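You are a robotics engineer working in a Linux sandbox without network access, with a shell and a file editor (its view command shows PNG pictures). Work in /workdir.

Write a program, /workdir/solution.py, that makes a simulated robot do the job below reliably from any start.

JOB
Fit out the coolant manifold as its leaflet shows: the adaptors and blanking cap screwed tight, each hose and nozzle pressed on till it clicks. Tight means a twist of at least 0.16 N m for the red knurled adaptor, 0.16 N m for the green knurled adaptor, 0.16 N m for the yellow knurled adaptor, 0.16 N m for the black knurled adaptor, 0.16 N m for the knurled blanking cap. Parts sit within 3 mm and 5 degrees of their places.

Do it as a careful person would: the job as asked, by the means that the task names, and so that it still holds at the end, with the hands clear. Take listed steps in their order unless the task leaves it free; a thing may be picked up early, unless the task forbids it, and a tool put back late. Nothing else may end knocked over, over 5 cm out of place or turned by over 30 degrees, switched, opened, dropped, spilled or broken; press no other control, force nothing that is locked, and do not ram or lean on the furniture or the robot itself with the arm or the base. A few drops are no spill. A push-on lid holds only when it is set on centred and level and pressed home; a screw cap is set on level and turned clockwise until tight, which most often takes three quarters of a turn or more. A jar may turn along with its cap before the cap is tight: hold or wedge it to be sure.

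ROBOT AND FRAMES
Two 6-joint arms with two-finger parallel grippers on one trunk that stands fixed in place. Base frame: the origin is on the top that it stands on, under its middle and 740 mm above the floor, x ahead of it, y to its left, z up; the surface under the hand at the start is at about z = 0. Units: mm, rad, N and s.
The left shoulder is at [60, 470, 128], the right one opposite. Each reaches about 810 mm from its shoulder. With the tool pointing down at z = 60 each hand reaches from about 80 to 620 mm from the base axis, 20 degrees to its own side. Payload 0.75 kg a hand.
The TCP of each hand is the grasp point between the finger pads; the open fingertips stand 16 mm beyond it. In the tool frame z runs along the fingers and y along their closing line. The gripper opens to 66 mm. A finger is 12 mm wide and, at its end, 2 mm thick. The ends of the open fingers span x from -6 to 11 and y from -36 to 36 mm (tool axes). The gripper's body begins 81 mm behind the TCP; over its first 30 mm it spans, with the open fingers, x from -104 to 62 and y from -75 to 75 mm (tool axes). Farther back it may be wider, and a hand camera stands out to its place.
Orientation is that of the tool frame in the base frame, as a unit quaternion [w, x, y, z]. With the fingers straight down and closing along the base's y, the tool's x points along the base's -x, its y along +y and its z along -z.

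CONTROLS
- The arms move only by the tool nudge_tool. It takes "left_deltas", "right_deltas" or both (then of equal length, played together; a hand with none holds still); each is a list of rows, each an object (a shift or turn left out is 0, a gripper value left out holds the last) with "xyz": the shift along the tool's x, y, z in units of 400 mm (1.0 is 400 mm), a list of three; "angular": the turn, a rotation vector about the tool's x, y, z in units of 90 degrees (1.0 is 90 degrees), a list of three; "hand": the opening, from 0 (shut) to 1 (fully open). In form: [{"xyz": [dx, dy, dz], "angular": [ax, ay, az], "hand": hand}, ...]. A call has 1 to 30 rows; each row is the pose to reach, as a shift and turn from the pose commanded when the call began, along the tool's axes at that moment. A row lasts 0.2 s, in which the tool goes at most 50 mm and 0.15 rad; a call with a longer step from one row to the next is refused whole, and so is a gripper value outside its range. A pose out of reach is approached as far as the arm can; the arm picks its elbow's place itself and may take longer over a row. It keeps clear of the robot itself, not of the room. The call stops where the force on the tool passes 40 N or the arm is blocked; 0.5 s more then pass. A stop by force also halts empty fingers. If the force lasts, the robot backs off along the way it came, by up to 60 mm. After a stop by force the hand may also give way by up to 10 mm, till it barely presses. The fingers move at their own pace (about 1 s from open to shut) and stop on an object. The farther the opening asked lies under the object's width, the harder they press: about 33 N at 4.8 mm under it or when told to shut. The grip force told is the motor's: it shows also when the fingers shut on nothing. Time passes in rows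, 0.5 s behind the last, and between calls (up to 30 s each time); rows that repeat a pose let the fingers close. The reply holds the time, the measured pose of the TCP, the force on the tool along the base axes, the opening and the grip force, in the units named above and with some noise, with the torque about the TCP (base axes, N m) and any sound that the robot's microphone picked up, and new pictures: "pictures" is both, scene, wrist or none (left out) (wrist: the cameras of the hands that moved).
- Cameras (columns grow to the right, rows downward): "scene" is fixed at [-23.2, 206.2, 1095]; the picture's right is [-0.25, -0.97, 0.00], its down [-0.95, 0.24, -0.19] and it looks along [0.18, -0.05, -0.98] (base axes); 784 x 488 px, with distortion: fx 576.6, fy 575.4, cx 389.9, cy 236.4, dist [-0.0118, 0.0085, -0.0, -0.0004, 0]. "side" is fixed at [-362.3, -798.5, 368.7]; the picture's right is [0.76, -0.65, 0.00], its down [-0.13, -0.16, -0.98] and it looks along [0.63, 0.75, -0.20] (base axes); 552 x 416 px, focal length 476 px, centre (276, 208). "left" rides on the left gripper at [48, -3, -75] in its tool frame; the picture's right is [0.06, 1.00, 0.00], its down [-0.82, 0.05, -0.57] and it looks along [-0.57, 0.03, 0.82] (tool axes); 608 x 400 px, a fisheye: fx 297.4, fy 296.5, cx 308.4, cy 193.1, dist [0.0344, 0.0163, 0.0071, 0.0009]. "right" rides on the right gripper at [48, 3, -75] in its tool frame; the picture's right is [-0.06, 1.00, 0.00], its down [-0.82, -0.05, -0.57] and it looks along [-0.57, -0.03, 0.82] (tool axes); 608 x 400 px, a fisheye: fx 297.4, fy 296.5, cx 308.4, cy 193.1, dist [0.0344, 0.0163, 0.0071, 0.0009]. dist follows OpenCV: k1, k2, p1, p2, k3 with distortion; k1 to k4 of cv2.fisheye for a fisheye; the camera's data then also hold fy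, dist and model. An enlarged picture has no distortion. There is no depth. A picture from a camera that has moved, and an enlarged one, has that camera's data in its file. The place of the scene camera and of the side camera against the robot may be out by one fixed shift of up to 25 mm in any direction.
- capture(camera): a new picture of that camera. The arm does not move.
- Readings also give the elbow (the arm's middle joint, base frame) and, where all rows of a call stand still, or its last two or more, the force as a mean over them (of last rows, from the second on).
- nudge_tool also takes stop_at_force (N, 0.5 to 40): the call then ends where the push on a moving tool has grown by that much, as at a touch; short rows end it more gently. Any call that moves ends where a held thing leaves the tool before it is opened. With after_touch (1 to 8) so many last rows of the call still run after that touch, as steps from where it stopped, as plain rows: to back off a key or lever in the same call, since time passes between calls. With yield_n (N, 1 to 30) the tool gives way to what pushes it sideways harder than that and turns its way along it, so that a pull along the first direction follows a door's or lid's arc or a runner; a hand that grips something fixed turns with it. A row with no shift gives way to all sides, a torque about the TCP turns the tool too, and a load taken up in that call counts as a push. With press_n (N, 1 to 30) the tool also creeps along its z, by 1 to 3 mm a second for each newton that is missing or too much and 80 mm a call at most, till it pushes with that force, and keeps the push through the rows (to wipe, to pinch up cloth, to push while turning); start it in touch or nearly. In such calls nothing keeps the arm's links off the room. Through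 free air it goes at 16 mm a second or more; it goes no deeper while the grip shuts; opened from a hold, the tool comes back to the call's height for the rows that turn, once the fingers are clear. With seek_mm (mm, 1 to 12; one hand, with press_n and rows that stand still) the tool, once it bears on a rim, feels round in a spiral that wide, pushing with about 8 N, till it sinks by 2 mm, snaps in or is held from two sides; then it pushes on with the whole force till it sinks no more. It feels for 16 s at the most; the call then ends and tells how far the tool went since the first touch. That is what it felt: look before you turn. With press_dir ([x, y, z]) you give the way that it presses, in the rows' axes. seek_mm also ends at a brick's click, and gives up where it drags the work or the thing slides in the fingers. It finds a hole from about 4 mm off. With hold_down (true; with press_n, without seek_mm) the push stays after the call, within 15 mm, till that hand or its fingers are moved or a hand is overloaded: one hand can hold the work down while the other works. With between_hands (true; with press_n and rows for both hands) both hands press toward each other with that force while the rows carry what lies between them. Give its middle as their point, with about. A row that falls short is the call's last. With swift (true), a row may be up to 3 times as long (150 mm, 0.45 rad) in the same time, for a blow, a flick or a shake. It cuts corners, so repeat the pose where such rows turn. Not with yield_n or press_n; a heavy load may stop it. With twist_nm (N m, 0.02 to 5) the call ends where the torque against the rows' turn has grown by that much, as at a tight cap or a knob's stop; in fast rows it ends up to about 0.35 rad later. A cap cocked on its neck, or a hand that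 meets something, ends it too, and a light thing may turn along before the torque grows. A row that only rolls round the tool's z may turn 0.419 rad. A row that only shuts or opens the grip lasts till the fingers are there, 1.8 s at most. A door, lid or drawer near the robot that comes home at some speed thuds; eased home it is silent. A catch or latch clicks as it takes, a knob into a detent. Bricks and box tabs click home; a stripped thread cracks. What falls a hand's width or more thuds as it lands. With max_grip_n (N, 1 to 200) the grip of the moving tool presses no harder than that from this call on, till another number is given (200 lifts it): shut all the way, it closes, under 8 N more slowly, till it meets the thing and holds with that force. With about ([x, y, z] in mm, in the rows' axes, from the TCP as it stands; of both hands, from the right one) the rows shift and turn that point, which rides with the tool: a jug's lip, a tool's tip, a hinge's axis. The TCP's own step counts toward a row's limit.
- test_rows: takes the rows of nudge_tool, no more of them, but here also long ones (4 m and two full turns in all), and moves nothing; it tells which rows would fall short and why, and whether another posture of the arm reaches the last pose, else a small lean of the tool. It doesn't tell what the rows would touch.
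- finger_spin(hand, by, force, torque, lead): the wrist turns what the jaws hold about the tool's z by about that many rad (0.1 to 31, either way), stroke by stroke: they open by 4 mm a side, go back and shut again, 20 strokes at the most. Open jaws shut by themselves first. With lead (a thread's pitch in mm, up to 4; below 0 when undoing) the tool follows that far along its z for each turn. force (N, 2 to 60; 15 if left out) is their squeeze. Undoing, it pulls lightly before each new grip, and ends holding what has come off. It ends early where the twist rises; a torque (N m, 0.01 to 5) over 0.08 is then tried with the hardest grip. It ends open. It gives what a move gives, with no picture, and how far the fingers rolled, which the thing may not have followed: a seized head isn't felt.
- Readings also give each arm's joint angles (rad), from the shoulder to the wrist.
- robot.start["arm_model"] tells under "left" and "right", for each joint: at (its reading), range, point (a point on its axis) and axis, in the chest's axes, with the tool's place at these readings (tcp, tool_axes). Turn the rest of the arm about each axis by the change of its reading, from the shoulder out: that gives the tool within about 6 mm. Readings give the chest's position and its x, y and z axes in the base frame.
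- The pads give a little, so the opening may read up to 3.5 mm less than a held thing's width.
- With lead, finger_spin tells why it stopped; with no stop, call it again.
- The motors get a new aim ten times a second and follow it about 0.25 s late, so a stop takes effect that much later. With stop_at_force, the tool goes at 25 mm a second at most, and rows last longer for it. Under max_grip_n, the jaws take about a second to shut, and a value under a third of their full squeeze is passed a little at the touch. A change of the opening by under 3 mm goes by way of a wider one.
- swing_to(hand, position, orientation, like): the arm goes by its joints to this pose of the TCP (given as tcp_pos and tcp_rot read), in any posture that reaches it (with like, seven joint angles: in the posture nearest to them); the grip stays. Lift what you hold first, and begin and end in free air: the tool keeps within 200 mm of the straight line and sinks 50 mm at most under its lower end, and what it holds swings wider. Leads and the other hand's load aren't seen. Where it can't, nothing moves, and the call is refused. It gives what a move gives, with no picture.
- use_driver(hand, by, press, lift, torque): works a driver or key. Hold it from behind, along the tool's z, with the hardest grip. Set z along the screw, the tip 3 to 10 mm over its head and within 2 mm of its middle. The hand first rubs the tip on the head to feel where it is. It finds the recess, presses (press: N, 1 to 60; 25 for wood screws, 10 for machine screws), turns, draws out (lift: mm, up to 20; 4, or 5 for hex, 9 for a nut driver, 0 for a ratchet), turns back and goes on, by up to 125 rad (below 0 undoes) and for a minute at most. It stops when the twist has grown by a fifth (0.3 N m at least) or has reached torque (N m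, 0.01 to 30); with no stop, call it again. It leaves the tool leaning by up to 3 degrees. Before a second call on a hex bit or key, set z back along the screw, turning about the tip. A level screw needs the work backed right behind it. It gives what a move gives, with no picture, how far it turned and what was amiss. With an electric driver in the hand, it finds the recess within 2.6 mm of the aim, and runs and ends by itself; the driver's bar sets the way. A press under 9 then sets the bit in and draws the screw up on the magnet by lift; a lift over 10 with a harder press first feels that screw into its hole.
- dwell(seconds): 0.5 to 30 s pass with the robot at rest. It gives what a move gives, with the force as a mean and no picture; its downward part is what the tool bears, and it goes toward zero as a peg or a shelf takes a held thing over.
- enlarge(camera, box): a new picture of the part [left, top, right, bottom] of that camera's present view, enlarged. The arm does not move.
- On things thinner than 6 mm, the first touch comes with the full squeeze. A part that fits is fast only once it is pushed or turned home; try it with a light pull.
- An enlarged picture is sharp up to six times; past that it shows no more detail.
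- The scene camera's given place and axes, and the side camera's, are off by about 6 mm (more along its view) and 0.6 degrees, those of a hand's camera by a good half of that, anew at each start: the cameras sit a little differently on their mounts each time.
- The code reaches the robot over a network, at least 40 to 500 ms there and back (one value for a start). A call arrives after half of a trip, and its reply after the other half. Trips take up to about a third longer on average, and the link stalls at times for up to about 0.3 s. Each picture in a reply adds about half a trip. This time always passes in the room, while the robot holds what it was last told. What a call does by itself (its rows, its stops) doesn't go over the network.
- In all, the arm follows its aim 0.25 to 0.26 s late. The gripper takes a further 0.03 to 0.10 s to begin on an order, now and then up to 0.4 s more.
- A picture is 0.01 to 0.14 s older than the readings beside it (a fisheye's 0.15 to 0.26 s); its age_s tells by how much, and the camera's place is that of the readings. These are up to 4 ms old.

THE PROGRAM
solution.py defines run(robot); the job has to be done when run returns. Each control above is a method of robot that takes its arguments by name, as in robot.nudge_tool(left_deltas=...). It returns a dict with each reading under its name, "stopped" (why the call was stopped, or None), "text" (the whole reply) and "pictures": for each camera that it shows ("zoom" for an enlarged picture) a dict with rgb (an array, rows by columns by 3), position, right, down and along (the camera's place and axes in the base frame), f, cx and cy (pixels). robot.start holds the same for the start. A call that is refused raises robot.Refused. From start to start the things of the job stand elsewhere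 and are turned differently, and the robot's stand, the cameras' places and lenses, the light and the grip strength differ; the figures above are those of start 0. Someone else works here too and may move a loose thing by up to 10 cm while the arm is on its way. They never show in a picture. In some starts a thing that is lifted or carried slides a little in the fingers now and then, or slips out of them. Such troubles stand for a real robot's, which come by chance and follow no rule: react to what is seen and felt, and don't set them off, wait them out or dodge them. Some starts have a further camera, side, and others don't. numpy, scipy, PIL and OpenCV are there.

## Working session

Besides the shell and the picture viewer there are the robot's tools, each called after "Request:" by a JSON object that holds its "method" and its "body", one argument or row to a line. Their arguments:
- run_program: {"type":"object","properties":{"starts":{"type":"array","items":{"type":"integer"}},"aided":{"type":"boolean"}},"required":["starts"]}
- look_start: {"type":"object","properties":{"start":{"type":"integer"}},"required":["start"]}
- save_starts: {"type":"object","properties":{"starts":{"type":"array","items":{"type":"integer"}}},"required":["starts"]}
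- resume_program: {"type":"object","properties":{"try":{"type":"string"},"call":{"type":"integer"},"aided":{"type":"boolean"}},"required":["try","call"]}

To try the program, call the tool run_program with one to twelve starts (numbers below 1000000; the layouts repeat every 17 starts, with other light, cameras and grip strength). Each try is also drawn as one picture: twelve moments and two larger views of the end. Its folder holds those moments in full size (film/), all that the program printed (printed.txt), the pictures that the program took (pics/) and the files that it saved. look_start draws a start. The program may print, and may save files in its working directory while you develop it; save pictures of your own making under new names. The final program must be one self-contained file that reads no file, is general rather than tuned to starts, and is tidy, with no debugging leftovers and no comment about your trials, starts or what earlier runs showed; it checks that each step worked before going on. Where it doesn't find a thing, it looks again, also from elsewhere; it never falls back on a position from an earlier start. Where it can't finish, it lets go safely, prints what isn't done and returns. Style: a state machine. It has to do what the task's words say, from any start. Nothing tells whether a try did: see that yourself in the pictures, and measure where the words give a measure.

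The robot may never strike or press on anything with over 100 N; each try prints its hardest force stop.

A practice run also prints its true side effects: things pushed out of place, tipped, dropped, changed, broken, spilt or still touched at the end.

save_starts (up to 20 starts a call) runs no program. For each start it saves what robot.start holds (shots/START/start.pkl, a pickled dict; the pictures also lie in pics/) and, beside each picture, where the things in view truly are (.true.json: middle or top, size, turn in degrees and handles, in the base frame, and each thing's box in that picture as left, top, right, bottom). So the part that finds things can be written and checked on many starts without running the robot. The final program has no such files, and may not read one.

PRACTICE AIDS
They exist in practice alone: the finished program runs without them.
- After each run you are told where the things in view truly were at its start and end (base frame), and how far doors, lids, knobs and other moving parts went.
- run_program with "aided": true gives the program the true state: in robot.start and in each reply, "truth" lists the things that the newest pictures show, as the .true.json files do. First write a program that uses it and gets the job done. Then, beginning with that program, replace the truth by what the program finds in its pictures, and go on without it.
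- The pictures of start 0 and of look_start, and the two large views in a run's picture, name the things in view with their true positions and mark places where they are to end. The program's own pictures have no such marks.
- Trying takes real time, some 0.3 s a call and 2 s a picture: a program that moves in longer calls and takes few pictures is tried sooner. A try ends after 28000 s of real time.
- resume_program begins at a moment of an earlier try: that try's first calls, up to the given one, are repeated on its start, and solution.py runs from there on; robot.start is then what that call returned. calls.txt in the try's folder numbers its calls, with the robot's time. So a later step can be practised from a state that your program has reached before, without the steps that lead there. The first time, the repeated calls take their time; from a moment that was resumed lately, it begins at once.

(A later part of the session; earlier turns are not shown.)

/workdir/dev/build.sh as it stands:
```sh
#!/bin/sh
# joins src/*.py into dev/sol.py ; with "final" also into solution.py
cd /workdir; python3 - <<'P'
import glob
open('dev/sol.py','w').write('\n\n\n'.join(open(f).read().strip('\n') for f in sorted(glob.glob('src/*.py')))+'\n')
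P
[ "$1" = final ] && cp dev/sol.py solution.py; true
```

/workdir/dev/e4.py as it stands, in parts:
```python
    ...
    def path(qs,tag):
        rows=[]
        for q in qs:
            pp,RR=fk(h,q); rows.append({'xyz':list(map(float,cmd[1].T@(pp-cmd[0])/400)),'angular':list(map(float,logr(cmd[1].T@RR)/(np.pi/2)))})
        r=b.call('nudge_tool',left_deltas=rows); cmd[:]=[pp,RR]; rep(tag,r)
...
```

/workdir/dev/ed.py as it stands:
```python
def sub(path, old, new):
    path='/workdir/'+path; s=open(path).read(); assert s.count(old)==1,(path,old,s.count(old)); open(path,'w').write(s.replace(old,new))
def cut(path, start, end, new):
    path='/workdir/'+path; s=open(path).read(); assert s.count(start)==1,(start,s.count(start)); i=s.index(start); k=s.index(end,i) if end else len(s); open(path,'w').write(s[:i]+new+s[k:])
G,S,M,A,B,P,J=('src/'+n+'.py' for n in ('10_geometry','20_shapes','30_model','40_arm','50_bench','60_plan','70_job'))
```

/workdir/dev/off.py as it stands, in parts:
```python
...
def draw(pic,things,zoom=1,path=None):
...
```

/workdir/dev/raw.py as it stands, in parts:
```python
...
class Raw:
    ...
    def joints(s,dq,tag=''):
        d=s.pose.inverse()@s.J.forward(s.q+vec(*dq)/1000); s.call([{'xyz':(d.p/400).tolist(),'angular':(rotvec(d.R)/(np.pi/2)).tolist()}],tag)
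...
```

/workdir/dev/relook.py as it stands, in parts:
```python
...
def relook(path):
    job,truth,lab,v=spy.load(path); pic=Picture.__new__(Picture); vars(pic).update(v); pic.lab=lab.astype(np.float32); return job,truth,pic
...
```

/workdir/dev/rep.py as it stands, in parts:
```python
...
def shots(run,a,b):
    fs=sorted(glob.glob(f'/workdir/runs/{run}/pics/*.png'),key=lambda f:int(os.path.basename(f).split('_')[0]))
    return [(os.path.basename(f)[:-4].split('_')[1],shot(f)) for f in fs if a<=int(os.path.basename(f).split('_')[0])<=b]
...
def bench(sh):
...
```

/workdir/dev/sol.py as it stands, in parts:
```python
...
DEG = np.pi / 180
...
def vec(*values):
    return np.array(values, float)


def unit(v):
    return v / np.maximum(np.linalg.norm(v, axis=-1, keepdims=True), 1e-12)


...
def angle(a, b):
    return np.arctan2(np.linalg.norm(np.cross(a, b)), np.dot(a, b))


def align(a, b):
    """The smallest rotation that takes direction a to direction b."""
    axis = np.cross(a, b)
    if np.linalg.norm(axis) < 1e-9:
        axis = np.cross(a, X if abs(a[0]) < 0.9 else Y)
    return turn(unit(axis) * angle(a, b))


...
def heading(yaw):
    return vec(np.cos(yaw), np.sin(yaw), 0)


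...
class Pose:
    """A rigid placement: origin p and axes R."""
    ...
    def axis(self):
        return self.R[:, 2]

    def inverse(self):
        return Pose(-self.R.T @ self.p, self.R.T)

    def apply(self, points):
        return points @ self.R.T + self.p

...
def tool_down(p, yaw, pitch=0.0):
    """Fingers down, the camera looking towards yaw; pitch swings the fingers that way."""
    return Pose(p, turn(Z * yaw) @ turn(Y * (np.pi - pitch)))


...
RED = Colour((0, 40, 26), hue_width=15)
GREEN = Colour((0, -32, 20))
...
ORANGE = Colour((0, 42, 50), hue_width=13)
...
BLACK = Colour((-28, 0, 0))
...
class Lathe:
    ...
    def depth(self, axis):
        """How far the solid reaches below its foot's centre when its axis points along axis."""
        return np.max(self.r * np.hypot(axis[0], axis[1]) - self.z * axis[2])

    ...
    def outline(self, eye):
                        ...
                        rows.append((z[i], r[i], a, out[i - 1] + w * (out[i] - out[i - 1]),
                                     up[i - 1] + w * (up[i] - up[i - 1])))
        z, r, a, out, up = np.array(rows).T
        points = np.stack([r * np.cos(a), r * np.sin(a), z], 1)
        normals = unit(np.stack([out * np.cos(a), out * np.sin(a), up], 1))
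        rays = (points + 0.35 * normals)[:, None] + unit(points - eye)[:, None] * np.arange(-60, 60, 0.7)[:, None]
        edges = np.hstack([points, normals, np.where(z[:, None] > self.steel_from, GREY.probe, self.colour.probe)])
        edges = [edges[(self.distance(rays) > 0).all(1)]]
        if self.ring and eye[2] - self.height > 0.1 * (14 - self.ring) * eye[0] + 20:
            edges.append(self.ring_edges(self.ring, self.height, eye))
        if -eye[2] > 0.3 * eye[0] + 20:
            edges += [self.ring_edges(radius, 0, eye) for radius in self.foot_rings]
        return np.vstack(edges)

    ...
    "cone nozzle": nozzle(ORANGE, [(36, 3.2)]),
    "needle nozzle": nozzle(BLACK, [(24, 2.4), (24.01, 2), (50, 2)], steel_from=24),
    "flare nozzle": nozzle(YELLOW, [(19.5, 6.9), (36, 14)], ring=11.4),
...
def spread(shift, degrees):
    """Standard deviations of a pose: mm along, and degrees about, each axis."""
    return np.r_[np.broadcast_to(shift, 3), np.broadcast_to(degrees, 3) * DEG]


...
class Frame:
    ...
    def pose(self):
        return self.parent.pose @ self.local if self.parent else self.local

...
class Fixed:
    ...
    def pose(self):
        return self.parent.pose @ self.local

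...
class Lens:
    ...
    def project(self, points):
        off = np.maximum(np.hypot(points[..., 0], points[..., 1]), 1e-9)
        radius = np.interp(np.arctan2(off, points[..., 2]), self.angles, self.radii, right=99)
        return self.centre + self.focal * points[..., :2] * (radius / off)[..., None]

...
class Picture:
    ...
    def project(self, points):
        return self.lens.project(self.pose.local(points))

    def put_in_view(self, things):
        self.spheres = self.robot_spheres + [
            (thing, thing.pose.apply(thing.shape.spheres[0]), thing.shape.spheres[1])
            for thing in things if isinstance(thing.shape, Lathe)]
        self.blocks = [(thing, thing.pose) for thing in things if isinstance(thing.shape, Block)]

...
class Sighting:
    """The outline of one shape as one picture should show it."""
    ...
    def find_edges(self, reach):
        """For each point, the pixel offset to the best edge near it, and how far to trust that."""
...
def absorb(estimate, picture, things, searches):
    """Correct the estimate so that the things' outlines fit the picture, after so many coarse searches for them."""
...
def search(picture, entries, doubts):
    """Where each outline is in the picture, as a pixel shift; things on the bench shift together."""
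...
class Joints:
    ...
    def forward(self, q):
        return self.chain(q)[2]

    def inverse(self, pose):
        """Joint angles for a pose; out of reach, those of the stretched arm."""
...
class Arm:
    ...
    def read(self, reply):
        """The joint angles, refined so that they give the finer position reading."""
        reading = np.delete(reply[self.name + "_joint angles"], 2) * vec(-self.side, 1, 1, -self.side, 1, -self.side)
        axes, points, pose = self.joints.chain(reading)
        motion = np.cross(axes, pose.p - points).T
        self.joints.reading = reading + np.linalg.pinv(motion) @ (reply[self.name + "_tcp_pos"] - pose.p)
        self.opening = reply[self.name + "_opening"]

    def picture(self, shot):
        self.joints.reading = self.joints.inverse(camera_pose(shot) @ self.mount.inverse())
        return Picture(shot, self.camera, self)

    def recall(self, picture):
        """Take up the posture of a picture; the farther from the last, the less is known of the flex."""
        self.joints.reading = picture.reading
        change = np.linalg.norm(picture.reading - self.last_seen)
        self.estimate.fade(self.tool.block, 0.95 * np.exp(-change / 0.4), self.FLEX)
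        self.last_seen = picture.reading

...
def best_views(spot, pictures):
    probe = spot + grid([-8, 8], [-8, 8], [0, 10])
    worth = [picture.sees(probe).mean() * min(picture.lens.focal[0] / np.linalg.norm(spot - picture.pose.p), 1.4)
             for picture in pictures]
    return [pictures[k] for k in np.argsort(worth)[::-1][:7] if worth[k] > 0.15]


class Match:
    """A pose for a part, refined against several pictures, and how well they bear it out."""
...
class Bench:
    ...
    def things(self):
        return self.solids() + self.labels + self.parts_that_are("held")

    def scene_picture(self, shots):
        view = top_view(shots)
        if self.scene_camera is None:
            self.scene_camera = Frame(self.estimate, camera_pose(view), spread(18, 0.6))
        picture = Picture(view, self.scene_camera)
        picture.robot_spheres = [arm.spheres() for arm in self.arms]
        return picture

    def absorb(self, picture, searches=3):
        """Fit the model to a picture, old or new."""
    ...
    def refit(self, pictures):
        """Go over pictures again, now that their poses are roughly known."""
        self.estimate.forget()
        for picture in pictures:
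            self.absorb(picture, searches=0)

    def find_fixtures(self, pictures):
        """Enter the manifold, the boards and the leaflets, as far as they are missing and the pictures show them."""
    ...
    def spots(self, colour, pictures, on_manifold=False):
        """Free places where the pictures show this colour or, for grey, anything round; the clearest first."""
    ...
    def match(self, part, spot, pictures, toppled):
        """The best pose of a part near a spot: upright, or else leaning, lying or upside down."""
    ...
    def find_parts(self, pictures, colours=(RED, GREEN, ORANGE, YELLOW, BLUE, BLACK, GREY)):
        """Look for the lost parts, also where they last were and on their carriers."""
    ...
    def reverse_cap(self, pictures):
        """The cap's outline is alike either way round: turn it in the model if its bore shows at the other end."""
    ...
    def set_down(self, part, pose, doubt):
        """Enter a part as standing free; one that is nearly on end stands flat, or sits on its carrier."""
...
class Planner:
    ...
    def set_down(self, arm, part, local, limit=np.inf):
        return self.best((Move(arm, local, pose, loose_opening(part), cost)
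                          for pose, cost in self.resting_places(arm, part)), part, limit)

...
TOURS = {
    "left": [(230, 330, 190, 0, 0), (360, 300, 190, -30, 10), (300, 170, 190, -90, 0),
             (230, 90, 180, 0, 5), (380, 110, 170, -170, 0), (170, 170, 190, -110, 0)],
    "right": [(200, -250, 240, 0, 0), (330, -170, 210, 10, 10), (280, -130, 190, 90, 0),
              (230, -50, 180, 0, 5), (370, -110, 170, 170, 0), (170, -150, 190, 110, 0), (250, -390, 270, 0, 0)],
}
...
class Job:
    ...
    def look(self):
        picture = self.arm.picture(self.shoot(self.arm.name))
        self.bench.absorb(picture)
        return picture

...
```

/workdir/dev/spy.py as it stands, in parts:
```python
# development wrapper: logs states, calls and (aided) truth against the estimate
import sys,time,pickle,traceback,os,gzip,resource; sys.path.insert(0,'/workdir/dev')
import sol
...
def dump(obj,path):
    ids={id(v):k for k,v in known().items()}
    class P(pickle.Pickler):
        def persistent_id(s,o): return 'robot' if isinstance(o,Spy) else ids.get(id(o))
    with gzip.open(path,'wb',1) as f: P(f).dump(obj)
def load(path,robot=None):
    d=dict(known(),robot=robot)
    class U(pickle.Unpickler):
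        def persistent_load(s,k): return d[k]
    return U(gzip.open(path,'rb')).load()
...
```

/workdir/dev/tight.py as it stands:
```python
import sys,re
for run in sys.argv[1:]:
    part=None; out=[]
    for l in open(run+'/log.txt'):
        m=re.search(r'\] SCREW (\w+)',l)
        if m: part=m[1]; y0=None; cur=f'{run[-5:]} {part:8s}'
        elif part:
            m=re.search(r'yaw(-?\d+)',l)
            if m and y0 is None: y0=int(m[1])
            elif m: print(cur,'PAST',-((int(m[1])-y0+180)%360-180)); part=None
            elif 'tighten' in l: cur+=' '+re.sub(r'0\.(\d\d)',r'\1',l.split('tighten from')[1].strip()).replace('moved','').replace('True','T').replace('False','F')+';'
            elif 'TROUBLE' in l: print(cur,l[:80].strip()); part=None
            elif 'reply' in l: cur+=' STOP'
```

View /workdir/v/a.png

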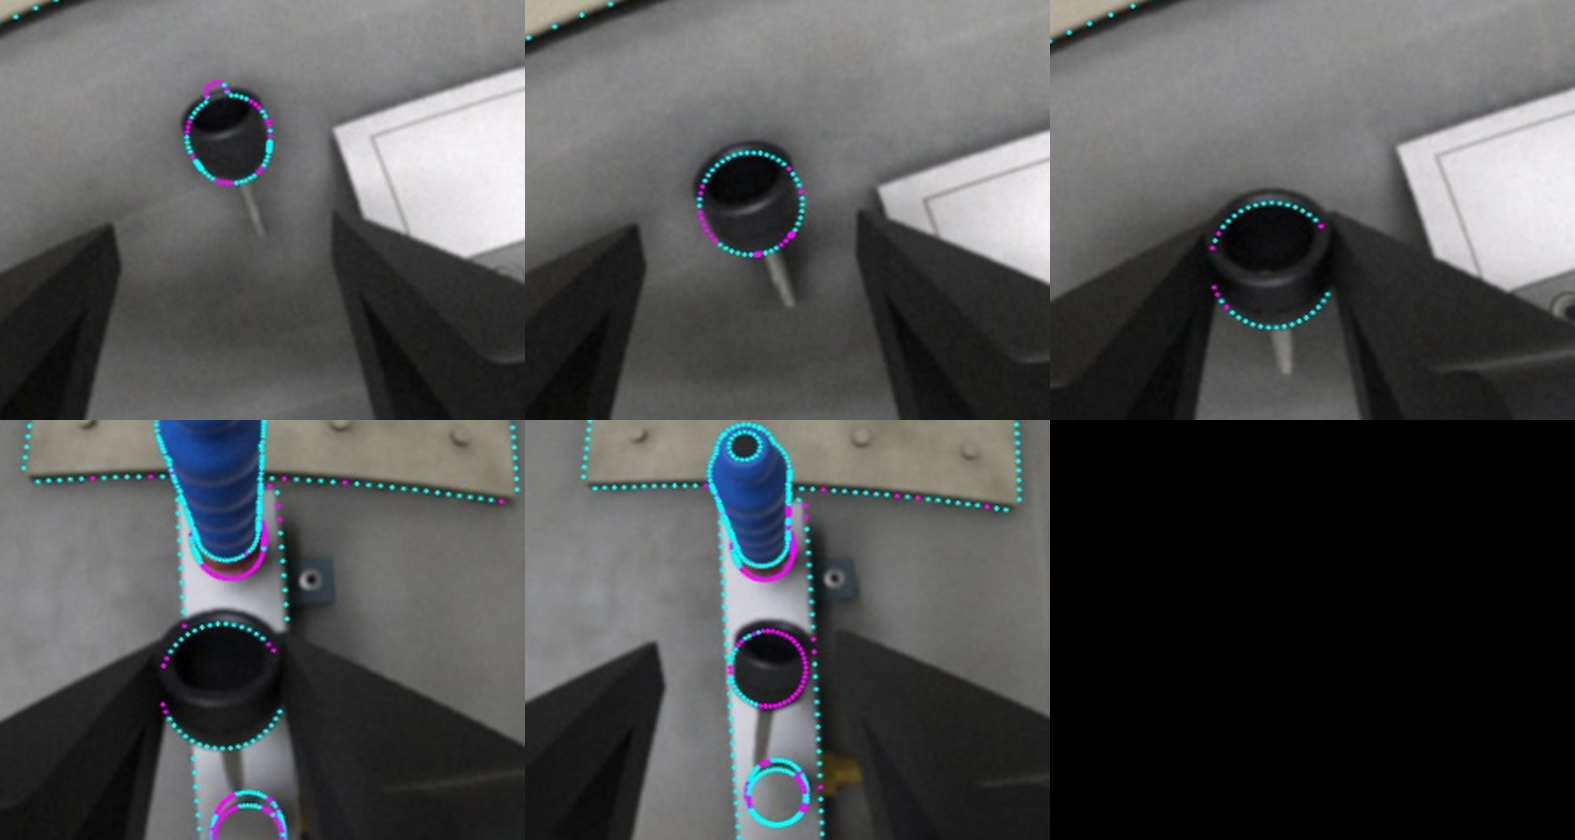

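```bash
cd /workdir; cat >> dev/rep.py <<'E'
def first_survey(run,find=True):
    """replays the first survey of a run; returns bench and pictures"""
    sh=shots(run,0,70); k=[i for i,(kind,_) in enumerate(sh) if kind=='scene'][1]
    b=bench(sh); rest=sh[k:]
    for a in b.arms: a.joints.reading=a.joints.inverse(tool_down(vec(270,450*a.side,300),0))
    n=next(i for i,(kind,_) in enumerate(rest) if kind=='left')
    top=b.scene_picture([s for _,s in rest[:n]]); b.find_fixtures([top]); b.absorb(top)
    b.find_parts([top],(RED,GREEN,ORANGE)); b.absorb(top); pics=[top]
    want={'left':[t for t in TOURS['left']],'right':[t for t in TOURS['right']]}
    for kind,s in rest[n:]:
        if kind not in want: break
        a=b.arms[kind=='right']; p=a.picture(s); t=a.joints.forward(a.joints.reading).p
        hit=[w for w in want[kind] if np.linalg.norm(t[:2]-w[:2])<35 and t[2]>w[2]-30]
        if not hit: break
        want[kind].remove(hit[0]); b.absorb(p); pics.append(p)
    b.refit(pics); b.find_fixtures(pics)
    for p in b.parts.values(): p.status='lost'
    if find: b.find_parts(pics); b.refit(pics); b.reverse_cap(pics)
    return b,pics
E
cat > dev/t3.py <<'E'
import sys; sys.path.insert(0,'/workdir/dev')
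from rep import *
import spy
b,pics=first_survey('040_start81'); print(len(pics))
spy.dump((b,pics),'/tmp/b81.gz')
part=b.parts['needle nozzle']; print(part.middle,angle(part.pose.axis,Z)/DEG,part.match.support,part.match.views,part.match.evidence)
E
python3 dev/t3.py; cat > dev/t4.py <<'E'
import sys; sys.path.insert(0,'/workdir/dev')
from rep import *
import spy
b,pics=spy.load('/tmp/b81.gz'); part=b.parts['needle nozzle']; found=part.pose; part.status='lost'
for p in pics: p.put_in_view(b.things())
sp=b.spots(BLACK,pics); print(sp)
spot=sp[0]; views=best_views(spot,pics); print([pics.index(v) for v in views])
res=[]
for yaw in range(0,360,15):
    ax=heading(yaw*DEG)*np.sin(104*DEG)+Z*np.cos(104*DEG)
    body=found.apply(Z*10); pose=Pose(vec(*(body-ax*10)[:2],part.shape.depth(ax)),align(Z,ax))
    m=Match(part,pose,views,spread((6,6,4),12)); res.append(m)
    print(yaw,m.pose.apply(part.shape.middle),'%.0f'%(angle(m.pose.axis,Z)/DEG),'%.0f'%(np.arctan2(m.pose.axis[1],m.pose.axis[0])/DEG),'s%.2f v%.1f e%.2f'%(m.support,m.views,m.evidence))
m=b.match(part,spot,views,True); print(m.pose.apply(part.shape.middle),angle(m.pose.axis,Z)/DEG,m.support,m.evidence)
best=max(res,key=lambda m:m.evidence); b.set_down(part,best.pose,2)
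ims=[]
for v in views[:6]:
    u=v.project(part.middle).astype(int); im=draw(v,b.things(),4); im=np.pad(im,((200,200),(200,200),(0,0))); ims.append(im[u[1]*4:u[1]*4+400,u[0]*4:u[0]*4+400])
ims+=[0*ims[0]]*(6-len(ims))
cv2.imwrite('/workdir/v/a.png',np.vstack([np.hstack(ims[:3]),np.hstack(ims[3:])]))
E
python3 dev/t4.py
```

```text
14
[ 511.1 -221.6   24.5] 37.053526898282115 0.6873317631431131 3.69045642352396 0.9098026387924056
[array([363.,  53.,  12.]), array([363.,  86.,  12.]), array([363., -13.,  12.]), array([ 519., -220.,   12.]), array([360., -58.,  12.]), array([363., 122.,  12.]), array([360., -97.,  12.]), array([363.,  29.,  12.]), array([ 99., 362.,  12.]), array([120., 374.,  12.]), array([141., 389.,  12.]), array([  93., -361.,   12.])]
[0, 5, 11, 3, 9, 8, 13]
0 [ 536.  -225.5    6.6] 105 -6 s0.73 v2.2 e1.03
15 [ 536.  -222.8    6. ] 106 5 s0.46 v2.2 e0.05
30 [ 533.7 -217.6    6.4] 107 28 s0.39 v2.4 e-0.22
45 [ 531.8 -216.1    4.5] 118 35 s0.38 v2.2 e-0.27
60 [ 527.6 -210.2    6.9] 107 61 s0.36 v2.4 e-0.38
75 [ 524.9 -209.2    8.4] 101 73 s0.41 v2.5 e-0.15
90 [ 520.9 -208.6    7.9] 96 91 s0.32 v2.6 e-0.52
105 [ 516.4 -210.9    5. ] 108 108 s0.27 v2.8 e-0.72
120 [ 510.5 -213.1    6.8] 104 130 s0.31 v2.8 e-0.60
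135 [ 509.1 -215.1    5.4] 105 137 s0.30 v2.6 e-0.62
150 [ 504.8 -218.9    7.1] 102 160 s0.36 v2.0 e-0.34
165 [ 502.3 -219.6   13.7] 81 166 s0.49 v2.2 e0.14
180 [ 501.7 -221.    14.1] 80 171 s0.48 v2.2 e0.13
195 [ 502.7 -224.8   11.8] 84 -178 s0.41 v2.0 e-0.16
210 [ 508.5 -231.3    3.9] 118 -148 s0.40 v2.1 e-0.19
225 [ 509.7 -233.9    5.4] 112 -135 s0.36 v2.4 e-0.35
240 [ 511.9 -237.4    6.4] 107 -123 s0.34 v2.5 e-0.44
255 [ 517.3 -240.4    7.3] 107 -95 s0.37 v2.6 e-0.31
270 [ 518.9 -240.7    7.4] 105 -90 s0.38 v2.6 e-0.28
285 [ 522.8 -240.2    5.9] 109 -77 s0.37 v2.7 e-0.33
300 [ 529.  -235.6    5. ] 114 -55 s0.42 v2.6 e-0.13
315 [ 533.5 -231.8    4.9] 113 -30 s0.45 v2.2 e-0.00
330 [ 535.4 -228.9    6.3] 106 -17 s0.67 v2.1 e0.81
345 [ 535.8 -226.9    7.5] 103 -11 s0.77 v2.2 e1.20
[364.   40.7   9.9] 90.80637693430272 0.4937137120118369 0.15724506304184427Traceback (most recent call last):
  File "/workdir/dev/t4.py", line 20, in <module>
    cv2.imwrite('/workdir/v/a.png',np.vstack([np.hstack(ims[:3]),np.hstack(ims[3:])]))
                                   ~~~~~~~~~^^^^^^^^^^^^^^^^^^^^^^^^^^^^^^^^^^^^^^^^^
    return _nx.concatenate(arrs, 0, dtype=dtype, casting=casting)
           ~~~~~~~~~~~~~~~^^^^^^^^^^^^^^^^^^^^^^^^^^^^^^^^^^^^^^^
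ValueError: all the input array dimensions except for the concatenation axis must match exactly, but along dimension 1, the array at index 0 has size 1004 and the array at index 1 has size 1200
```

```bash
cd /workdir; cat > dev/inhand.py <<'E'
import sys,re,collections,numpy as np
D=collections.defaultdict(list)
for run in sys.argv[1:]:
    cur=None
    for l in open(run+'/log.txt'):
        m=re.search(r'plan (\w+ \w+) (\w).*tilt (\d+) lean (-?\d+) h (\d+)',l)
        if m: cur=dict(name=m[1],t0=int(m[3]),lean=int(m[4]),ax=[],run=run[-11:],tl=[],n=l.split()[0])
        m=re.search(r'inhand.*ax\[\s*(-?[\d.]+)\s+(-?[\d.]+)\s*\].*tilt ([\d.]+)/(\d+)',l)
        if m and cur: cur['ax'].append(float(m[1])); cur['tl'].append((float(m[3]),int(m[4])))
        if cur and re.search(r'\] (SNAP|VERIFY|SET_DOWN|TROUBLE)',l):
            if len(cur['ax'])>=2:
                d=cur['ax'][-1]-cur['ax'][0]; e=cur['tl'][-1][0]-cur['tl'][-1][1]
                D[cur['name'].split()[0] if 'nozzle' in cur['name'] or 'cap' in cur['name'] else cur['name'].split()[1]].append((abs(d),abs(e)))
                if abs(d)>2.5 or abs(e)>3: print(cur)
            cur=None
for k,v in D.items(): print(k,len(v),np.percentile(v,[50,90,100],axis=0).round(1).T.tolist())
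E
python3 dev/inhand.py runs/033_start* runs/040_start* | cut -c1-260; python3 dev/tight.py runs/040_start* | grep -E "PAST (13|-8|-6)" | cut -c1-260; python3 - <<'E'
import cv2,numpy as np
p='/workdir/runs/040_start84/'
ims=[]
for n in (820,822,825):
    im=cv2.imread(p+f'k{n:04d}.jpg'); ims.append(cv2.resize(im[90:240,225:385],None,fx=3.2,fy=3.2,interpolation=cv2.INTER_CUBIC))
cv2.imwrite('/workdir/v/a.png',np.hstack(ims))
E
```

```text
{'name': 'black adaptor', 't0': 0, 'lean': -15, 'ax': [13.8, 18.9], 'run': '033_start46', 'tl': [(0.7, 0), (17.2, 12)], 'n': '[621'}
{'name': 'needle nozzle', 't0': 1, 'lean': 0, 'ax': [-1.2, -2.3, -5.3], 'run': '033_start46', 'tl': [(1.1, 1), (1.4, 0), (0.3, 5)], 'n': '[1063'}
{'name': 'needle nozzle', 't0': 0, 'lean': 0, 'ax': [-1.1, -3.5, -3.7], 'run': '033_start50', 'tl': [(2.2, 1), (1.8, 2), (2.8, 6)], 'n': '[834'}
{'name': 'needle nozzle', 't0': 0, 'lean': 0, 'ax': [-2.0, -4.9, -7.0], 'run': '033_start57', 'tl': [(2.7, 1), (3.4, 2), (0.7, 8)], 'n': '[710'}
{'name': 'needle nozzle', 't0': 0, 'lean': 0, 'ax': [-2.1, -3.2, -3.9], 'run': '040_start79', 'tl': [(2.2, 0), (1.0, 2), (2.9, 6)], 'n': '[737'}
{'name': 'short hose', 't0': 91, 'lean': -90, 'ax': [57.3, 57.3], 'run': '040_start80', 'tl': [(89.7, 93), (89.4, 93)], 'n': '[466'}
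{'name': 'short hose', 't0': 88, 'lean': 45, 'ax': [-40.9, -40.6, -40.7], 'run': '040_start80', 'tl': [(88.4, 93), (0.6, 6), (1.0, 6)], 'n': '[497'}
{'name': 'needle nozzle', 't0': 38, 'lean': -30, 'ax': [28.5, 28.1, 27.9], 'run': '040_start81', 'tl': [(37.1, 104), (0.3, 141), (1.9, 142)], 'n': '[754'}
{'name': 'black adaptor', 't0': 0, 'lean': -15, 'ax': [14.0, 13.2, 10.7], 'run': '040_start82', 'tl': [(0.8, 1), (1.2, 0), (3.5, 0)], 'n': '[394'}
{'name': 'cone nozzle', 't0': 0, 'lean': 0, 'ax': [-1.0, -1.8, -2.6], 'run': '040_start82', 'tl': [(2.2, 1), (0.6, 2), (3.8, 7)], 'n': '[878'}
{'name': 'needle nozzle', 't0': 0, 'lean': 0, 'ax': [0.8, -1.4, -2.9], 'run': '040_start83', 'tl': [(0.3, 0), (1.9, 0), (2.0, 5)], 'n': '[650'}
{'name': 'blanking cap', 't0': 0, 'lean': 0, 'ax': [3.3, 3.4, 3.4], 'run': '040_start84', 'tl': [(2.5, 1), (0.0, 3), (1.5, 5)], 'n': '[226'}
{'name': 'stub nozzle', 't0': 0, 'lean': 15, 'ax': [-15.2, -12.9, -8.2], 'run': '040_start84', 'tl': [(0.2, 1), (3.1, 0), (7.5, 1)], 'n': '[804'}
{'name': 'needle nozzle', 't0': 0, 'lean': 0, 'ax': [-1.2, -2.3, -5.1], 'run': '040_start85', 'tl': [(1.8, 1), (1.1, 1), (0.7, 6)], 'n': '[672'}
adaptor 77 [[0.3, 1.0, 5.1], [0.6, 1.3, 5.2]]
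blanking 18 [[0.3, 1.2, 1.7], [0.8, 1.9, 3.5]]
hose 81 [[0.2, 0.6, 1.2], [0.5, 1.3, 5.0]]
flare 19 [[0.1, 0.4, 0.5], [0.3, 0.7, 1.1]]
needle 21 [[0.6, 3.9, 5.0], [1.6, 5.3, 140.1]]
stub 23 [[0.5, 1.5, 7.0], [0.5, 1.4, 6.5]]
cone 22 [[0.3, 0.8, 1.6], [0.6, 1.9, 3.2]]
art75 red      18.2 09 20 24 30 08 20 21 06 =24  [-5.6 -2.9  0.1]; 19.2 15 20 27 25 16 21 22 06 =25  [-5.6 -3.9 -0. ]; PAST -6
art80 yellow   18.2 -02 17 23 30 24 28 21 30 =30  [ 3.9 -3.2 -0. ]; PAST -8
art81 blanking 18.2 05 -01 09 21 19 09 04 07 27 25 21 11 15 12 21 =25  [ 1.2 -0.1  1.3]; 20.1 04 26 25 20 08 18 03 =25  [-4.7 -4.1 -0.4]; PAST 13
art81 black    18.2 01 08 18 22 24 20 17 17 16 =22  [-3.7  4.1  0.3]; 19.4 04 27 26 14 17 13 17 02 21 =26  [ 4.3 -3.6  0.3]; PAST -6
```

View /workdir/v/a.png

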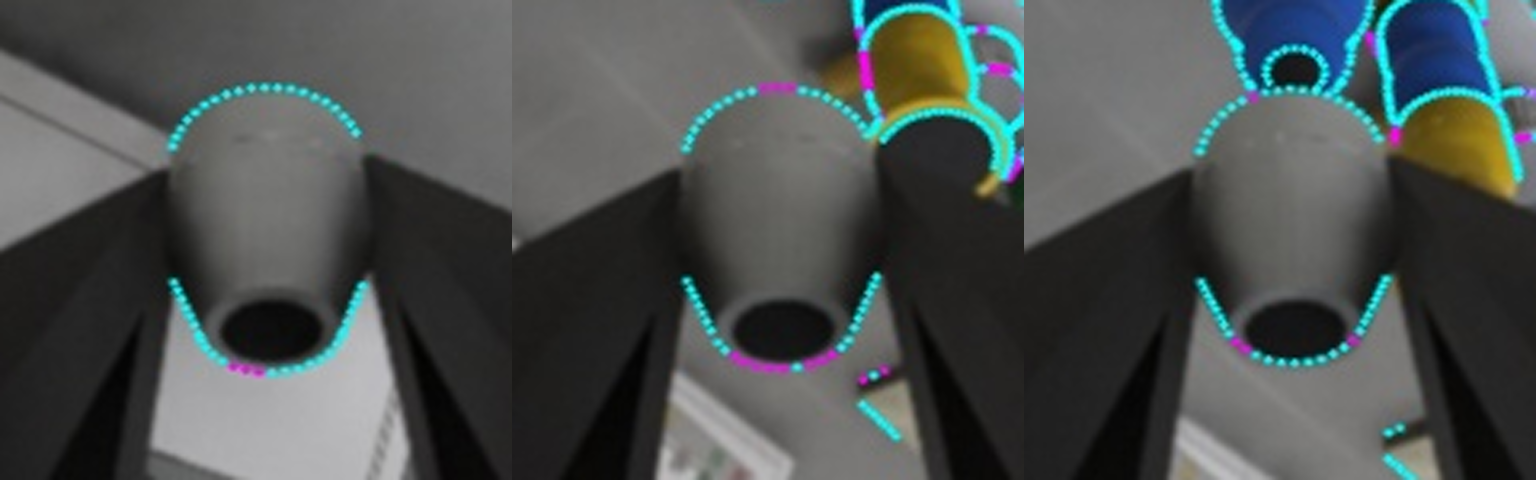

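```bash
cd /workdir; grep -A16 "plan needle" runs/040_start85/log.txt | grep inhand | cut -c1-150; grep -A16 "plan needle" runs/040_start79/log.txt | grep inhand | cut -c1-150; python3 - <<'E'
import cv2,numpy as np,re
rows=[]
for r in ('040_start85','040_start79'):
    p=f'/workdir/runs/{r}/'; L=open(p+'log.txt').read().split('plan needle')[1].split('SNAP')[0]
    ims=[]
    for n in re.findall(r'\[(\d+) \d+\]   look.*inhand',L)[:3]:
        im=cv2.imread(p+f'k{int(n):04d}.jpg'); ims.append(cv2.resize(im[110:300,225:385],None,fx=2.7,fy=2.7,interpolation=cv2.INTER_CUBIC))
    rows.append(np.hstack(ims))
cv2.imwrite('/workdir/v/a.png',np.vstack(rows))
E
cat dev/relook.py
```

```text
[689 1058]   look v0.66 s0.85 inhand [ 2.5  0.  19.7] d[-0.7  0.   0.9] ax[-1.2 -0.3] err[ 1.5 -0.  -1.1] tilt 1.8/1 z84 
[691 1061]   look v0.67 s0.75 inhand [ 2.1  0.1 21.1] d[-0.4  0.   1.4] ax[-2.3 -0.3] err[ 0.8 -1.8 -2.7] tilt 1.1/1 z192 
[693 1063]   look v0.66 s0.81 inhand [ 2.   0.2 23.4] d[-0.1  0.1  2.3] ax[-5.1 -0.3] err[ 1.8 -3.  -4.6] tilt 0.7/6 z169 
[756 1207]   look v0.65 s0.84 inhand [ 0.4  0.  21.4] d[-0.8  0.   1.7] ax[-2.1 -0. ] err[ 0.5 -1.5 -3. ] tilt 2.2/0 z85 
[758 1210]   look v0.68 s0.81 inhand [ 0.2  0.  21.8] d[-0.2  0.   0.4] ax[-3.2 -0.1] err[ 1.7 -1.4 -2.5] tilt 1.0/2 z197 
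[761 1214]   look v0.68 s0.74 inhand [ 0.1  0.  22.3] d[-0.1  0.   0.4] ax[-3.9 -0.1] err[ 1.7 -1.8 -2.6] tilt 2.9/6 z164 
# loads a look dump: job, truth, picture (before absorb)
import sys; sys.path.insert(0,'/workdir/dev')
import spy; from sol import *
def relook(path):
    job,truth,lab,v=spy.load(path); pic=Picture.__new__(Picture); vars(pic).update(v); pic.lab=lab.astype(np.float32); return job,truth,pic
def crop(pic,part,size=130,out=420,pose=None,gamma=.6):
    pic.pose=pic.camera.pose; pose=pose or part.pose
    im=((cv2.cvtColor(pic.lab,cv2.COLOR_LAB2BGR).clip(0,1))**gamma*255).astype(np.uint8); s=Sighting(pic,part.shape,pose,part)
    c=(s.pixels.min(0)+s.pixels.max(0))/2; k=out/size; M=np.array([[k,0,out/2-k*c[0]],[0,k,out/2-k*c[1]]]); im=cv2.warpAffine(im,M,(out,out),flags=cv2.INTER_CUBIC)
    for u,w in zip(s.pixels,s.find_edges(1.2)[1]): cv2.circle(im,tuple(np.round((M@np.r_[u,1])*16).astype(int)),20,(255,0,255) if w<.5 else (255,255,0),-1,cv2.LINE_AA,4)
    return im
```

View /workdir/v/a.png

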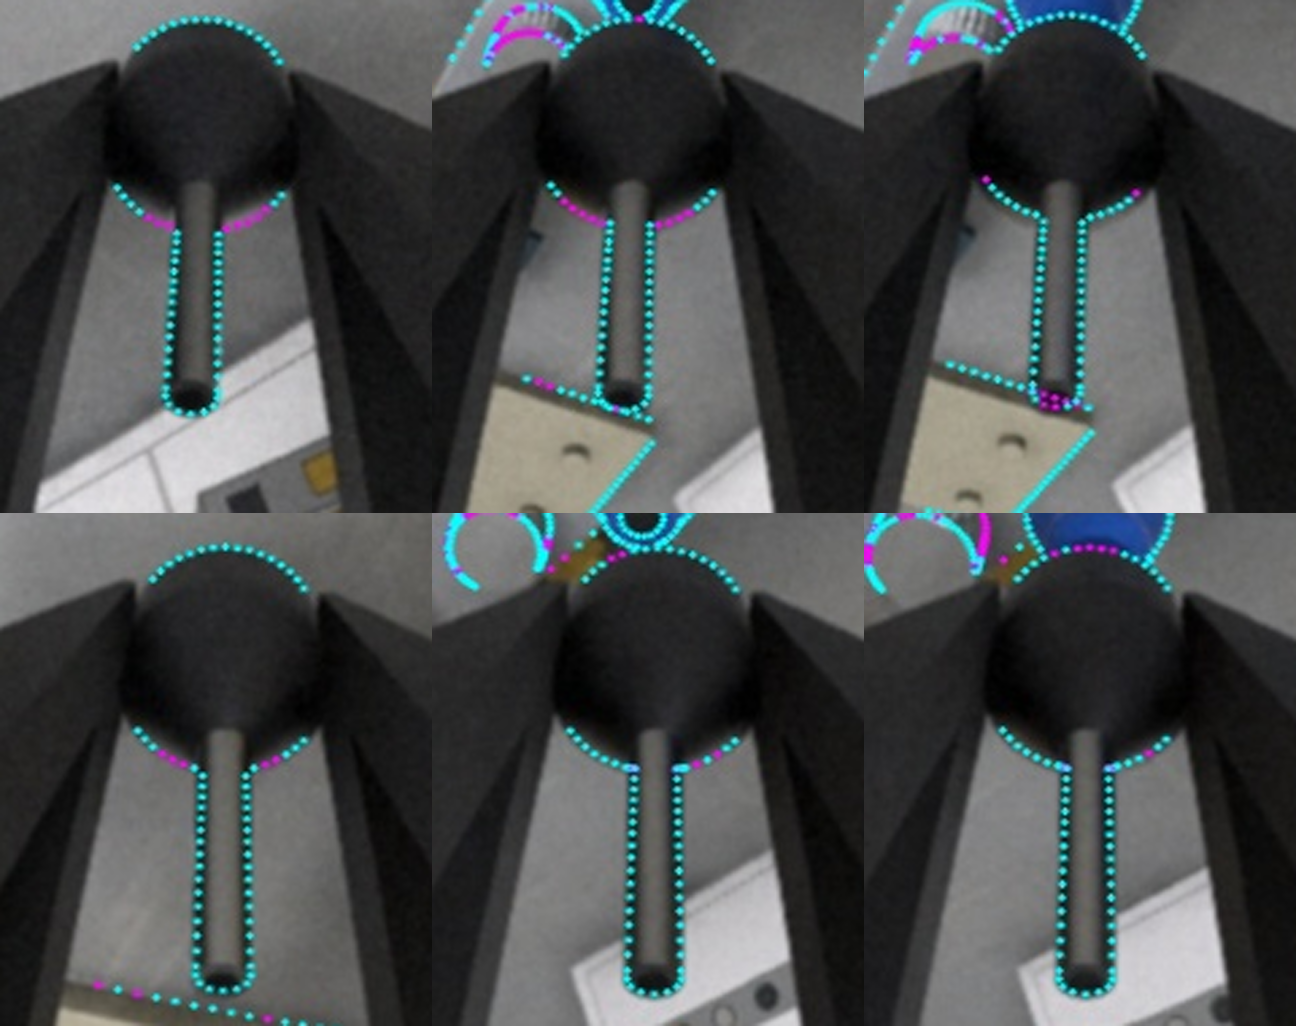

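```bash
cd /workdir; cat > dev/prof.py <<'E'
import sys,glob,re; sys.path.insert(0,'/workdir/dev')
from relook import *
name=sys.argv[1]; data=[]
for run in sorted(glob.glob('/workdir/runs/040_start*')+glob.glob('/workdir/runs/033_start*')):
    L=open(run+'/log.txt').read()
    if '040_start81' in run and 'needle' in name: continue
    for seg in re.findall(r'plan '+name+r'.*?(?:\] SNAP|\] SET_DOWN|TROUBLE)',L,re.S):
        ns=re.findall(r'\[(\d+) \d+\]   look',seg)
        for n,kind in zip(ns[1:3],('near','held')):
            try: job,truth,pic=relook(f'{run}/look{int(n):04d}.gz')
            except FileNotFoundError: continue
            part=job.part; pic.arm.recall(pic); pic.pose=pic.camera.pose; pic.put_in_view(job.bench.things())
            data.append((kind,part,part.pose,pic))
print(len(data))
def score(shape):
    out={'near':[],'held':[]}
    for kind,part,pose,pic in data:
        part.shape=shape; m=Match(part,pose,[pic],spread(1.0,1.0) if kind=='held' else spread((2,2,.7),.7))
        s=Sighting(pic,shape,m.pose,part)
        if s: o,w=s.find_edges(1.2); out[kind].append((w.mean(),np.sqrt((w*(o/s.scale)**2).sum()/w.sum()),(w*o/s.scale).sum()/w.sum(),np.linalg.norm(m.pose.p-pose.p),angle(m.pose.axis,pose.axis)/DEG))
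    return ' '.join(f'{k} {np.mean(v,0).round(3).tolist()}' for k,v in out.items())
for spec in sys.argv[2:]:
    print(spec,'\n    ',score(eval(spec)),flush=True)
E
N(){ echo "Lathe([(0,10.75),($1,10.75),($2,$3),($2+.01,$4),(50,$4)],BLACK,steel_from=$2)"; }
(python3 dev/prof.py "needle nozzle" "$(N 14 24 2.4 2)" "$(N 12 24 2.4 2)" "$(N 11 24 2.4 2)" "$(N 10 24 2.4 2)" "$(N 11 21 2.4 2)" "$(N 11 22 2.4 1.7)" "$(N 12 22 2.4 1.7)" "$(N 9 22 2.4 1.7)" > /tmp/a.txt 2>&1 &
C(){ echo "Lathe([(0,10.75),($1,10.75),(36,$2)],ORANGE)"; }; S(){ echo "Lathe([(0,10.75),($1,10.75),(24,$2)],GREY,ring=4.4)"; }
python3 dev/prof.py "cone nozzle" "$(C 14 3.2)" "$(C 12 3.2)" "$(C 11 3.2)" "$(C 10 3.2)" "$(C 12 2.8)" > /tmp/b.txt 2>&1; python3 dev/prof.py "stub nozzle" "$(S 14 6.9)" "$(S 12 6.9)" "$(S 11 6.9)" "$(S 12 6.4)" >> /tmp/b.txt 2>&1; wait); cat /tmp/a.txt /tmp/b.txt
```

```text
Traceback (most recent call last):
  File "/workdir/dev/prof.py", line 12, in <module>
    part=job.part; pic.arm.recall(pic); pic.pose=pic.camera.pose; pic.put_in_view(job.bench.things())
                   ~~~~~~~~~~~~~~^^^^^
  File "/workdir/dev/sol.py", line 882, in recall
    self.estimate.fade(self.tool.block, 0.95 * np.exp(-change / 0.4), self.FLEX)
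    ~~~~~~~~~~~~~~~~~~^^^^^^^^^^^^^^^^^^^^^^^^^^^^^^^^^^^^^^^^^^^^^^^^^^^^^^^^^^
  File "/workdir/dev/sol.py", line 400, in fade
    self.prior[block] = sigma
    ^^^^^^^^^^
AttributeError: 'Estimate' object has no attribute 'prior'
Traceback (most recent call last):
  File "/workdir/dev/prof.py", line 12, in <module>
    part=job.part; pic.arm.recall(pic); pic.pose=pic.camera.pose; pic.put_in_view(job.bench.things())
                   ~~~~~~~~~~~~~~^^^^^
  File "/workdir/dev/sol.py", line 882, in recall
    self.estimate.fade(self.tool.block, 0.95 * np.exp(-change / 0.4), self.FLEX)
    ~~~~~~~~~~~~~~~~~~^^^^^^^^^^^^^^^^^^^^^^^^^^^^^^^^^^^^^^^^^^^^^^^^^^^^^^^^^^
  File "/workdir/dev/sol.py", line 400, in fade
    self.prior[block] = sigma
    ^^^^^^^^^^
AttributeError: 'Estimate' object has no attribute 'prior'
Traceback (most recent call last):
  File "/workdir/dev/prof.py", line 12, in <module>
    part=job.part; pic.arm.recall(pic); pic.pose=pic.camera.pose; pic.put_in_view(job.bench.things())
                   ~~~~~~~~~~~~~~^^^^^
  File "/workdir/dev/sol.py", line 882, in recall
    self.estimate.fade(self.tool.block, 0.95 * np.exp(-change / 0.4), self.FLEX)
    ~~~~~~~~~~~~~~~~~~^^^^^^^^^^^^^^^^^^^^^^^^^^^^^^^^^^^^^^^^^^^^^^^^^^^^^^^^^^
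  File "/workdir/dev/sol.py", line 400, in fade
    self.prior[block] = sigma
    ^^^^^^^^^^
AttributeError: 'Estimate' object has no attribute 'prior'
```

```bash
cd /workdir; sed -i 's/pic.lab=lab.astype(np.float32); return/pic.lab=lab.astype(np.float32); e=job.bench.estimate; e.prior=getattr(e,"prior",np.ones(len(e.x))); return/' dev/relook.py; export OMP_NUM_THREADS=1 OPENBLAS_NUM_THREADS=1
N(){ echo "Lathe([(0,10.75),($1,10.75),($2,$3),($2+.01,$4),(50,$4)],BLACK,steel_from=$2)"; }
(python3 dev/prof.py "needle nozzle" "$(N 14 24 2.4 2)" "$(N 12 24 2.4 2)" "$(N 11 24 2.4 2)" "$(N 10 24 2.4 2)" "$(N 11 21 2.4 2)" "$(N 11 22 2.4 1.7)" "$(N 12 22 2.4 1.7)" "$(N 9 22 2.4 1.7)" > /tmp/a.txt 2>&1 &
C(){ echo "Lathe([(0,10.75),($1,10.75),(36,$2)],ORANGE)"; }; S(){ echo "Lathe([(0,10.75),($1,10.75),(24,$2)],GREY,ring=4.4)"; }
python3 dev/prof.py "cone nozzle" "$(C 14 3.2)" "$(C 12 3.2)" "$(C 11 3.2)" "$(C 10 3.2)" "$(C 12 2.8)" > /tmp/b.txt 2>&1; python3 dev/prof.py "stub nozzle" "$(S 14 6.9)" "$(S 12 6.9)" "$(S 11 6.9)" "$(S 12 6.4)" >> /tmp/b.txt 2>&1; wait); cat /tmp/a.txt /tmp/b.txt
```

```text
40
Lathe([(0,10.75),(14,10.75),(24,2.4),(24+.01,2),(50,2)],BLACK,steel_from=24) 
     near [0.71, 0.279, -0.12, 1.038, 0.43] held [0.865, 0.243, 0.036, 1.132, 0.641]
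Lathe([(0,10.75),(12,10.75),(24,2.4),(24+.01,2),(50,2)],BLACK,steel_from=24) 
     near [0.754, 0.279, -0.073, 0.956, 0.467] held [0.858, 0.274, 0.088, 1.132, 0.85]
Lathe([(0,10.75),(11,10.75),(24,2.4),(24+.01,2),(50,2)],BLACK,steel_from=24) 
     near [0.758, 0.282, -0.031, 0.949, 0.473] held [0.836, 0.287, 0.133, 1.065, 0.68]
Lathe([(0,10.75),(10,10.75),(24,2.4),(24+.01,2),(50,2)],BLACK,steel_from=24) 
     near [0.737, 0.292, 0.01, 0.943, 0.515] held [0.817, 0.298, 0.179, 0.928, 0.659]
Lathe([(0,10.75),(11,10.75),(21,2.4),(21+.01,2),(50,2)],BLACK,steel_from=21) 
     near [0.747, 0.285, -0.033, 0.941, 0.487] held [0.826, 0.279, 0.109, 0.995, 0.691]
Lathe([(0,10.75),(11,10.75),(22,2.4),(22+.01,1.7),(50,1.7)],BLACK,steel_from=22) 
     near [0.725, 0.311, -0.022, 1.027, 0.515] held [0.819, 0.281, 0.046, 1.029, 0.586]
Lathe([(0,10.75),(12,10.75),(22,2.4),(22+.01,1.7),(50,1.7)],BLACK,steel_from=22) 
     near [0.722, 0.305, -0.062, 1.058, 0.524] held [0.843, 0.276, 0.02, 0.913, 0.733]
Lathe([(0,10.75),(9,10.75),(22,2.4),(22+.01,1.7),(50,1.7)],BLACK,steel_from=22) 
     near [0.685, 0.331, 0.054, 1.189, 0.576] held [0.718, 0.329, 0.113, 1.406, 0.862]
44
Lathe([(0,10.75),(14,10.75),(36,3.2)],ORANGE) 
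     near [0.861, 0.223, -0.174, 0.756, 0.219] held [0.717, 0.272, -0.234, 0.505, 0.372]
Lathe([(0,10.75),(12,10.75),(36,3.2)],ORANGE) 
     near [0.878, 0.196, -0.006, 0.789, 0.508] held [0.778, 0.218, -0.035, 0.616, 0.587]
Lathe([(0,10.75),(11,10.75),(36,3.2)],ORANGE) 
     near [0.85, 0.233, 0.057, 0.843, 0.668] held [0.766, 0.242, 0.053, 0.695, 0.809]
Lathe([(0,10.75),(10,10.75),(36,3.2)],ORANGE) 
     near [0.794, 0.273, 0.099, 0.899, 0.749] held [0.721, 0.278, 0.111, 0.749, 0.892]
Lathe([(0,10.75),(12,10.75),(36,2.8)],ORANGE) 
     near [0.896, 0.173, 0.041, 0.789, 0.245] held [0.825, 0.166, 0.059, 0.699, 0.43]
46
Lathe([(0,10.75),(14,10.75),(24,6.9)],GREY,ring=4.4) 
     near [0.832, 0.278, -0.192, 1.458, 0.3] held [0.74, 0.351, -0.303, 0.979, 0.373]
Lathe([(0,10.75),(12,10.75),(24,6.9)],GREY,ring=4.4) 
     near [0.821, 0.3, -0.124, 1.711, 0.549] held [0.769, 0.309, -0.197, 1.423, 0.849]
Lathe([(0,10.75),(11,10.75),(24,6.9)],GREY,ring=4.4) 
     near [0.786, 0.32, -0.108, 1.741, 0.592] held [0.756, 0.315, -0.163, 1.653, 1.082]
Lathe([(0,10.75),(12,10.75),(24,6.4)],GREY,ring=4.4) 
     near [0.857, 0.259, -0.078, 1.916, 0.577] held [0.832, 0.256, -0.119, 1.7, 0.97]
```

```bash
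cd /workdir; export OMP_NUM_THREADS=1 OPENBLAS_NUM_THREADS=1
python3 - <<'E'
import sys; sys.path.insert(0,'dev')
from ed import *
sub(S,'''        if self.ring and eye[2] - self.height > 0.1 * (14 - self.ring) * eye[0] + 20:
''','''        sight = eye - Z * self.height
        if unit(sight)[2] > 0.3 and self.ring * unit(sight)[2] > min(np.linalg.norm(sight), 200) / 75:
''')
sub('dev/prof.py','''for spec in sys.argv[2:]:''','''def value(shape):
    t=[]
    for kind,part,pose,pic in data:
        part.shape=shape; m=Match(part,pose,[pic],spread(1.0,1.0) if kind=='held' else spread((2,2,.7),.7))
        s=Sighting(pic,shape,m.pose,part)
        if s: o,w=s.find_edges(1.5); t.append((w*np.exp(-.5*(o/s.scale/.3)**2)).mean())
    return np.mean(t)
if sys.argv[2]=='opt':
    f=eval(sys.argv[3]); x=np.array(eval(sys.argv[4]),float); st=np.array(eval(sys.argv[5]),float); best=value(f(*x)); print(x.tolist(),best,score(f(*x)))
    for rnd in range(3):
        for k in range(len(x)):
            for sg in (1,-1):
                moved=False
                while True:
                    y=x.copy(); y[k]+=sg*st[k]; v=value(f(*y))
                    if v<=best: break
                    x,best,moved=y,v,True
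                if moved: break
        print(x.round(2).tolist(),round(best,3),flush=True); st*=.6
    print(score(f(*x))); sys.exit()
for spec in sys.argv[2:]:''')
E
dev/build.sh
(python3 dev/prof.py "needle nozzle" opt "lambda R,s,t,r,n:Lathe([(0,R),(s,R),(t,r),(t+.01,n),(50,n)],BLACK,steel_from=t)" "[10.75,12,23,2.6,1.9]" "[.15,.6,1.5,.4,.15]" > /tmp/a.txt 2>&1; python3 dev/prof.py "flare nozzle" opt "lambda R,s,t,r,n,g:Lathe([(0,R),(s,R),(t,r),(36,n)],YELLOW,ring=g)" "[10.75,12.5,19.5,6.9,14,11.4]" "[.15,.6,1,.4,.2,.2]" >> /tmp/a.txt 2>&1 ) &
python3 dev/prof.py "cone nozzle" opt "lambda R,s,r:Lathe([(0,R),(s,R),(36,r)],ORANGE)" "[10.75,12,2.8]" "[.15,.6,.2]" > /tmp/b.txt 2>&1; python3 dev/prof.py "stub nozzle" opt "lambda R,s,r,g:Lathe([(0,R),(s,R),(24,r)],GREY,ring=g)" "[10.75,12.5,6.4,4.4]" "[.15,.6,.3,.2]" >> /tmp/b.txt 2>&1; wait; cat /tmp/a.txt /tmp/b.txt
```

```text
40
[10.75, 12.0, 23.0, 2.6, 1.9] 0.5607602624927626 near [0.746, 0.289, -0.052, 0.96, 0.467] held [0.823, 0.304, 0.108, 1.224, 0.777]
[10.9, 12.6, 23.0, 2.6, 2.05] 0.611
[10.81, 13.68, 23.0, 2.84, 2.14] 0.626
[10.7, 14.11, 23.0, 2.7, 2.14] 0.637
near [0.705, 0.279, -0.15, 0.872, 0.4] held [0.881, 0.206, -0.012, 0.818, 0.547]
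39
[10.75, 12.5, 19.5, 6.9, 14.0, 11.4] 0.7555451599396574 near [0.968, 0.202, -0.166, 0.827, 0.324] held [0.95, 0.241, -0.215, 0.882, 0.361]
[10.45, 14.3, 20.5, 6.9, 13.6, 11.4] 0.907
[10.36, 13.94, 19.9, 6.9, 13.6, 11.52] 0.913
[10.41, 13.72, 19.54, 6.9, 13.67, 11.52] 0.921
near [0.986, 0.117, 0.029, 1.169, 0.387] held [0.981, 0.114, -0.035, 1.143, 0.369]
44
[10.75, 12.0, 2.8] 0.7453893512545956 near [0.896, 0.173, 0.041, 0.789, 0.245] held [0.825, 0.166, 0.059, 0.699, 0.43]
[10.9, 12.0, 2.6] 0.761
[10.9, 12.0, 2.6] 0.761
[10.85, 12.22, 2.6] 0.768
near [0.894, 0.16, -0.039, 0.766, 0.244] held [0.839, 0.143, 0.022, 0.709, 0.361]
46
[10.75, 12.5, 6.4, 4.4] 0.6404690669075556 near [0.87, 0.245, -0.106, 1.896, 0.571] held [0.828, 0.271, -0.193, 1.686, 0.88]
[10.6, 13.1, 6.1, 4.6] 0.749
[10.69, 13.1, 6.28, 4.72] 0.787
[10.8, 13.1, 6.39, 4.79] 0.805
near [0.913, 0.163, 0.018, 0.793, 0.419] held [0.888, 0.157, -0.041, 0.923, 0.537]
```

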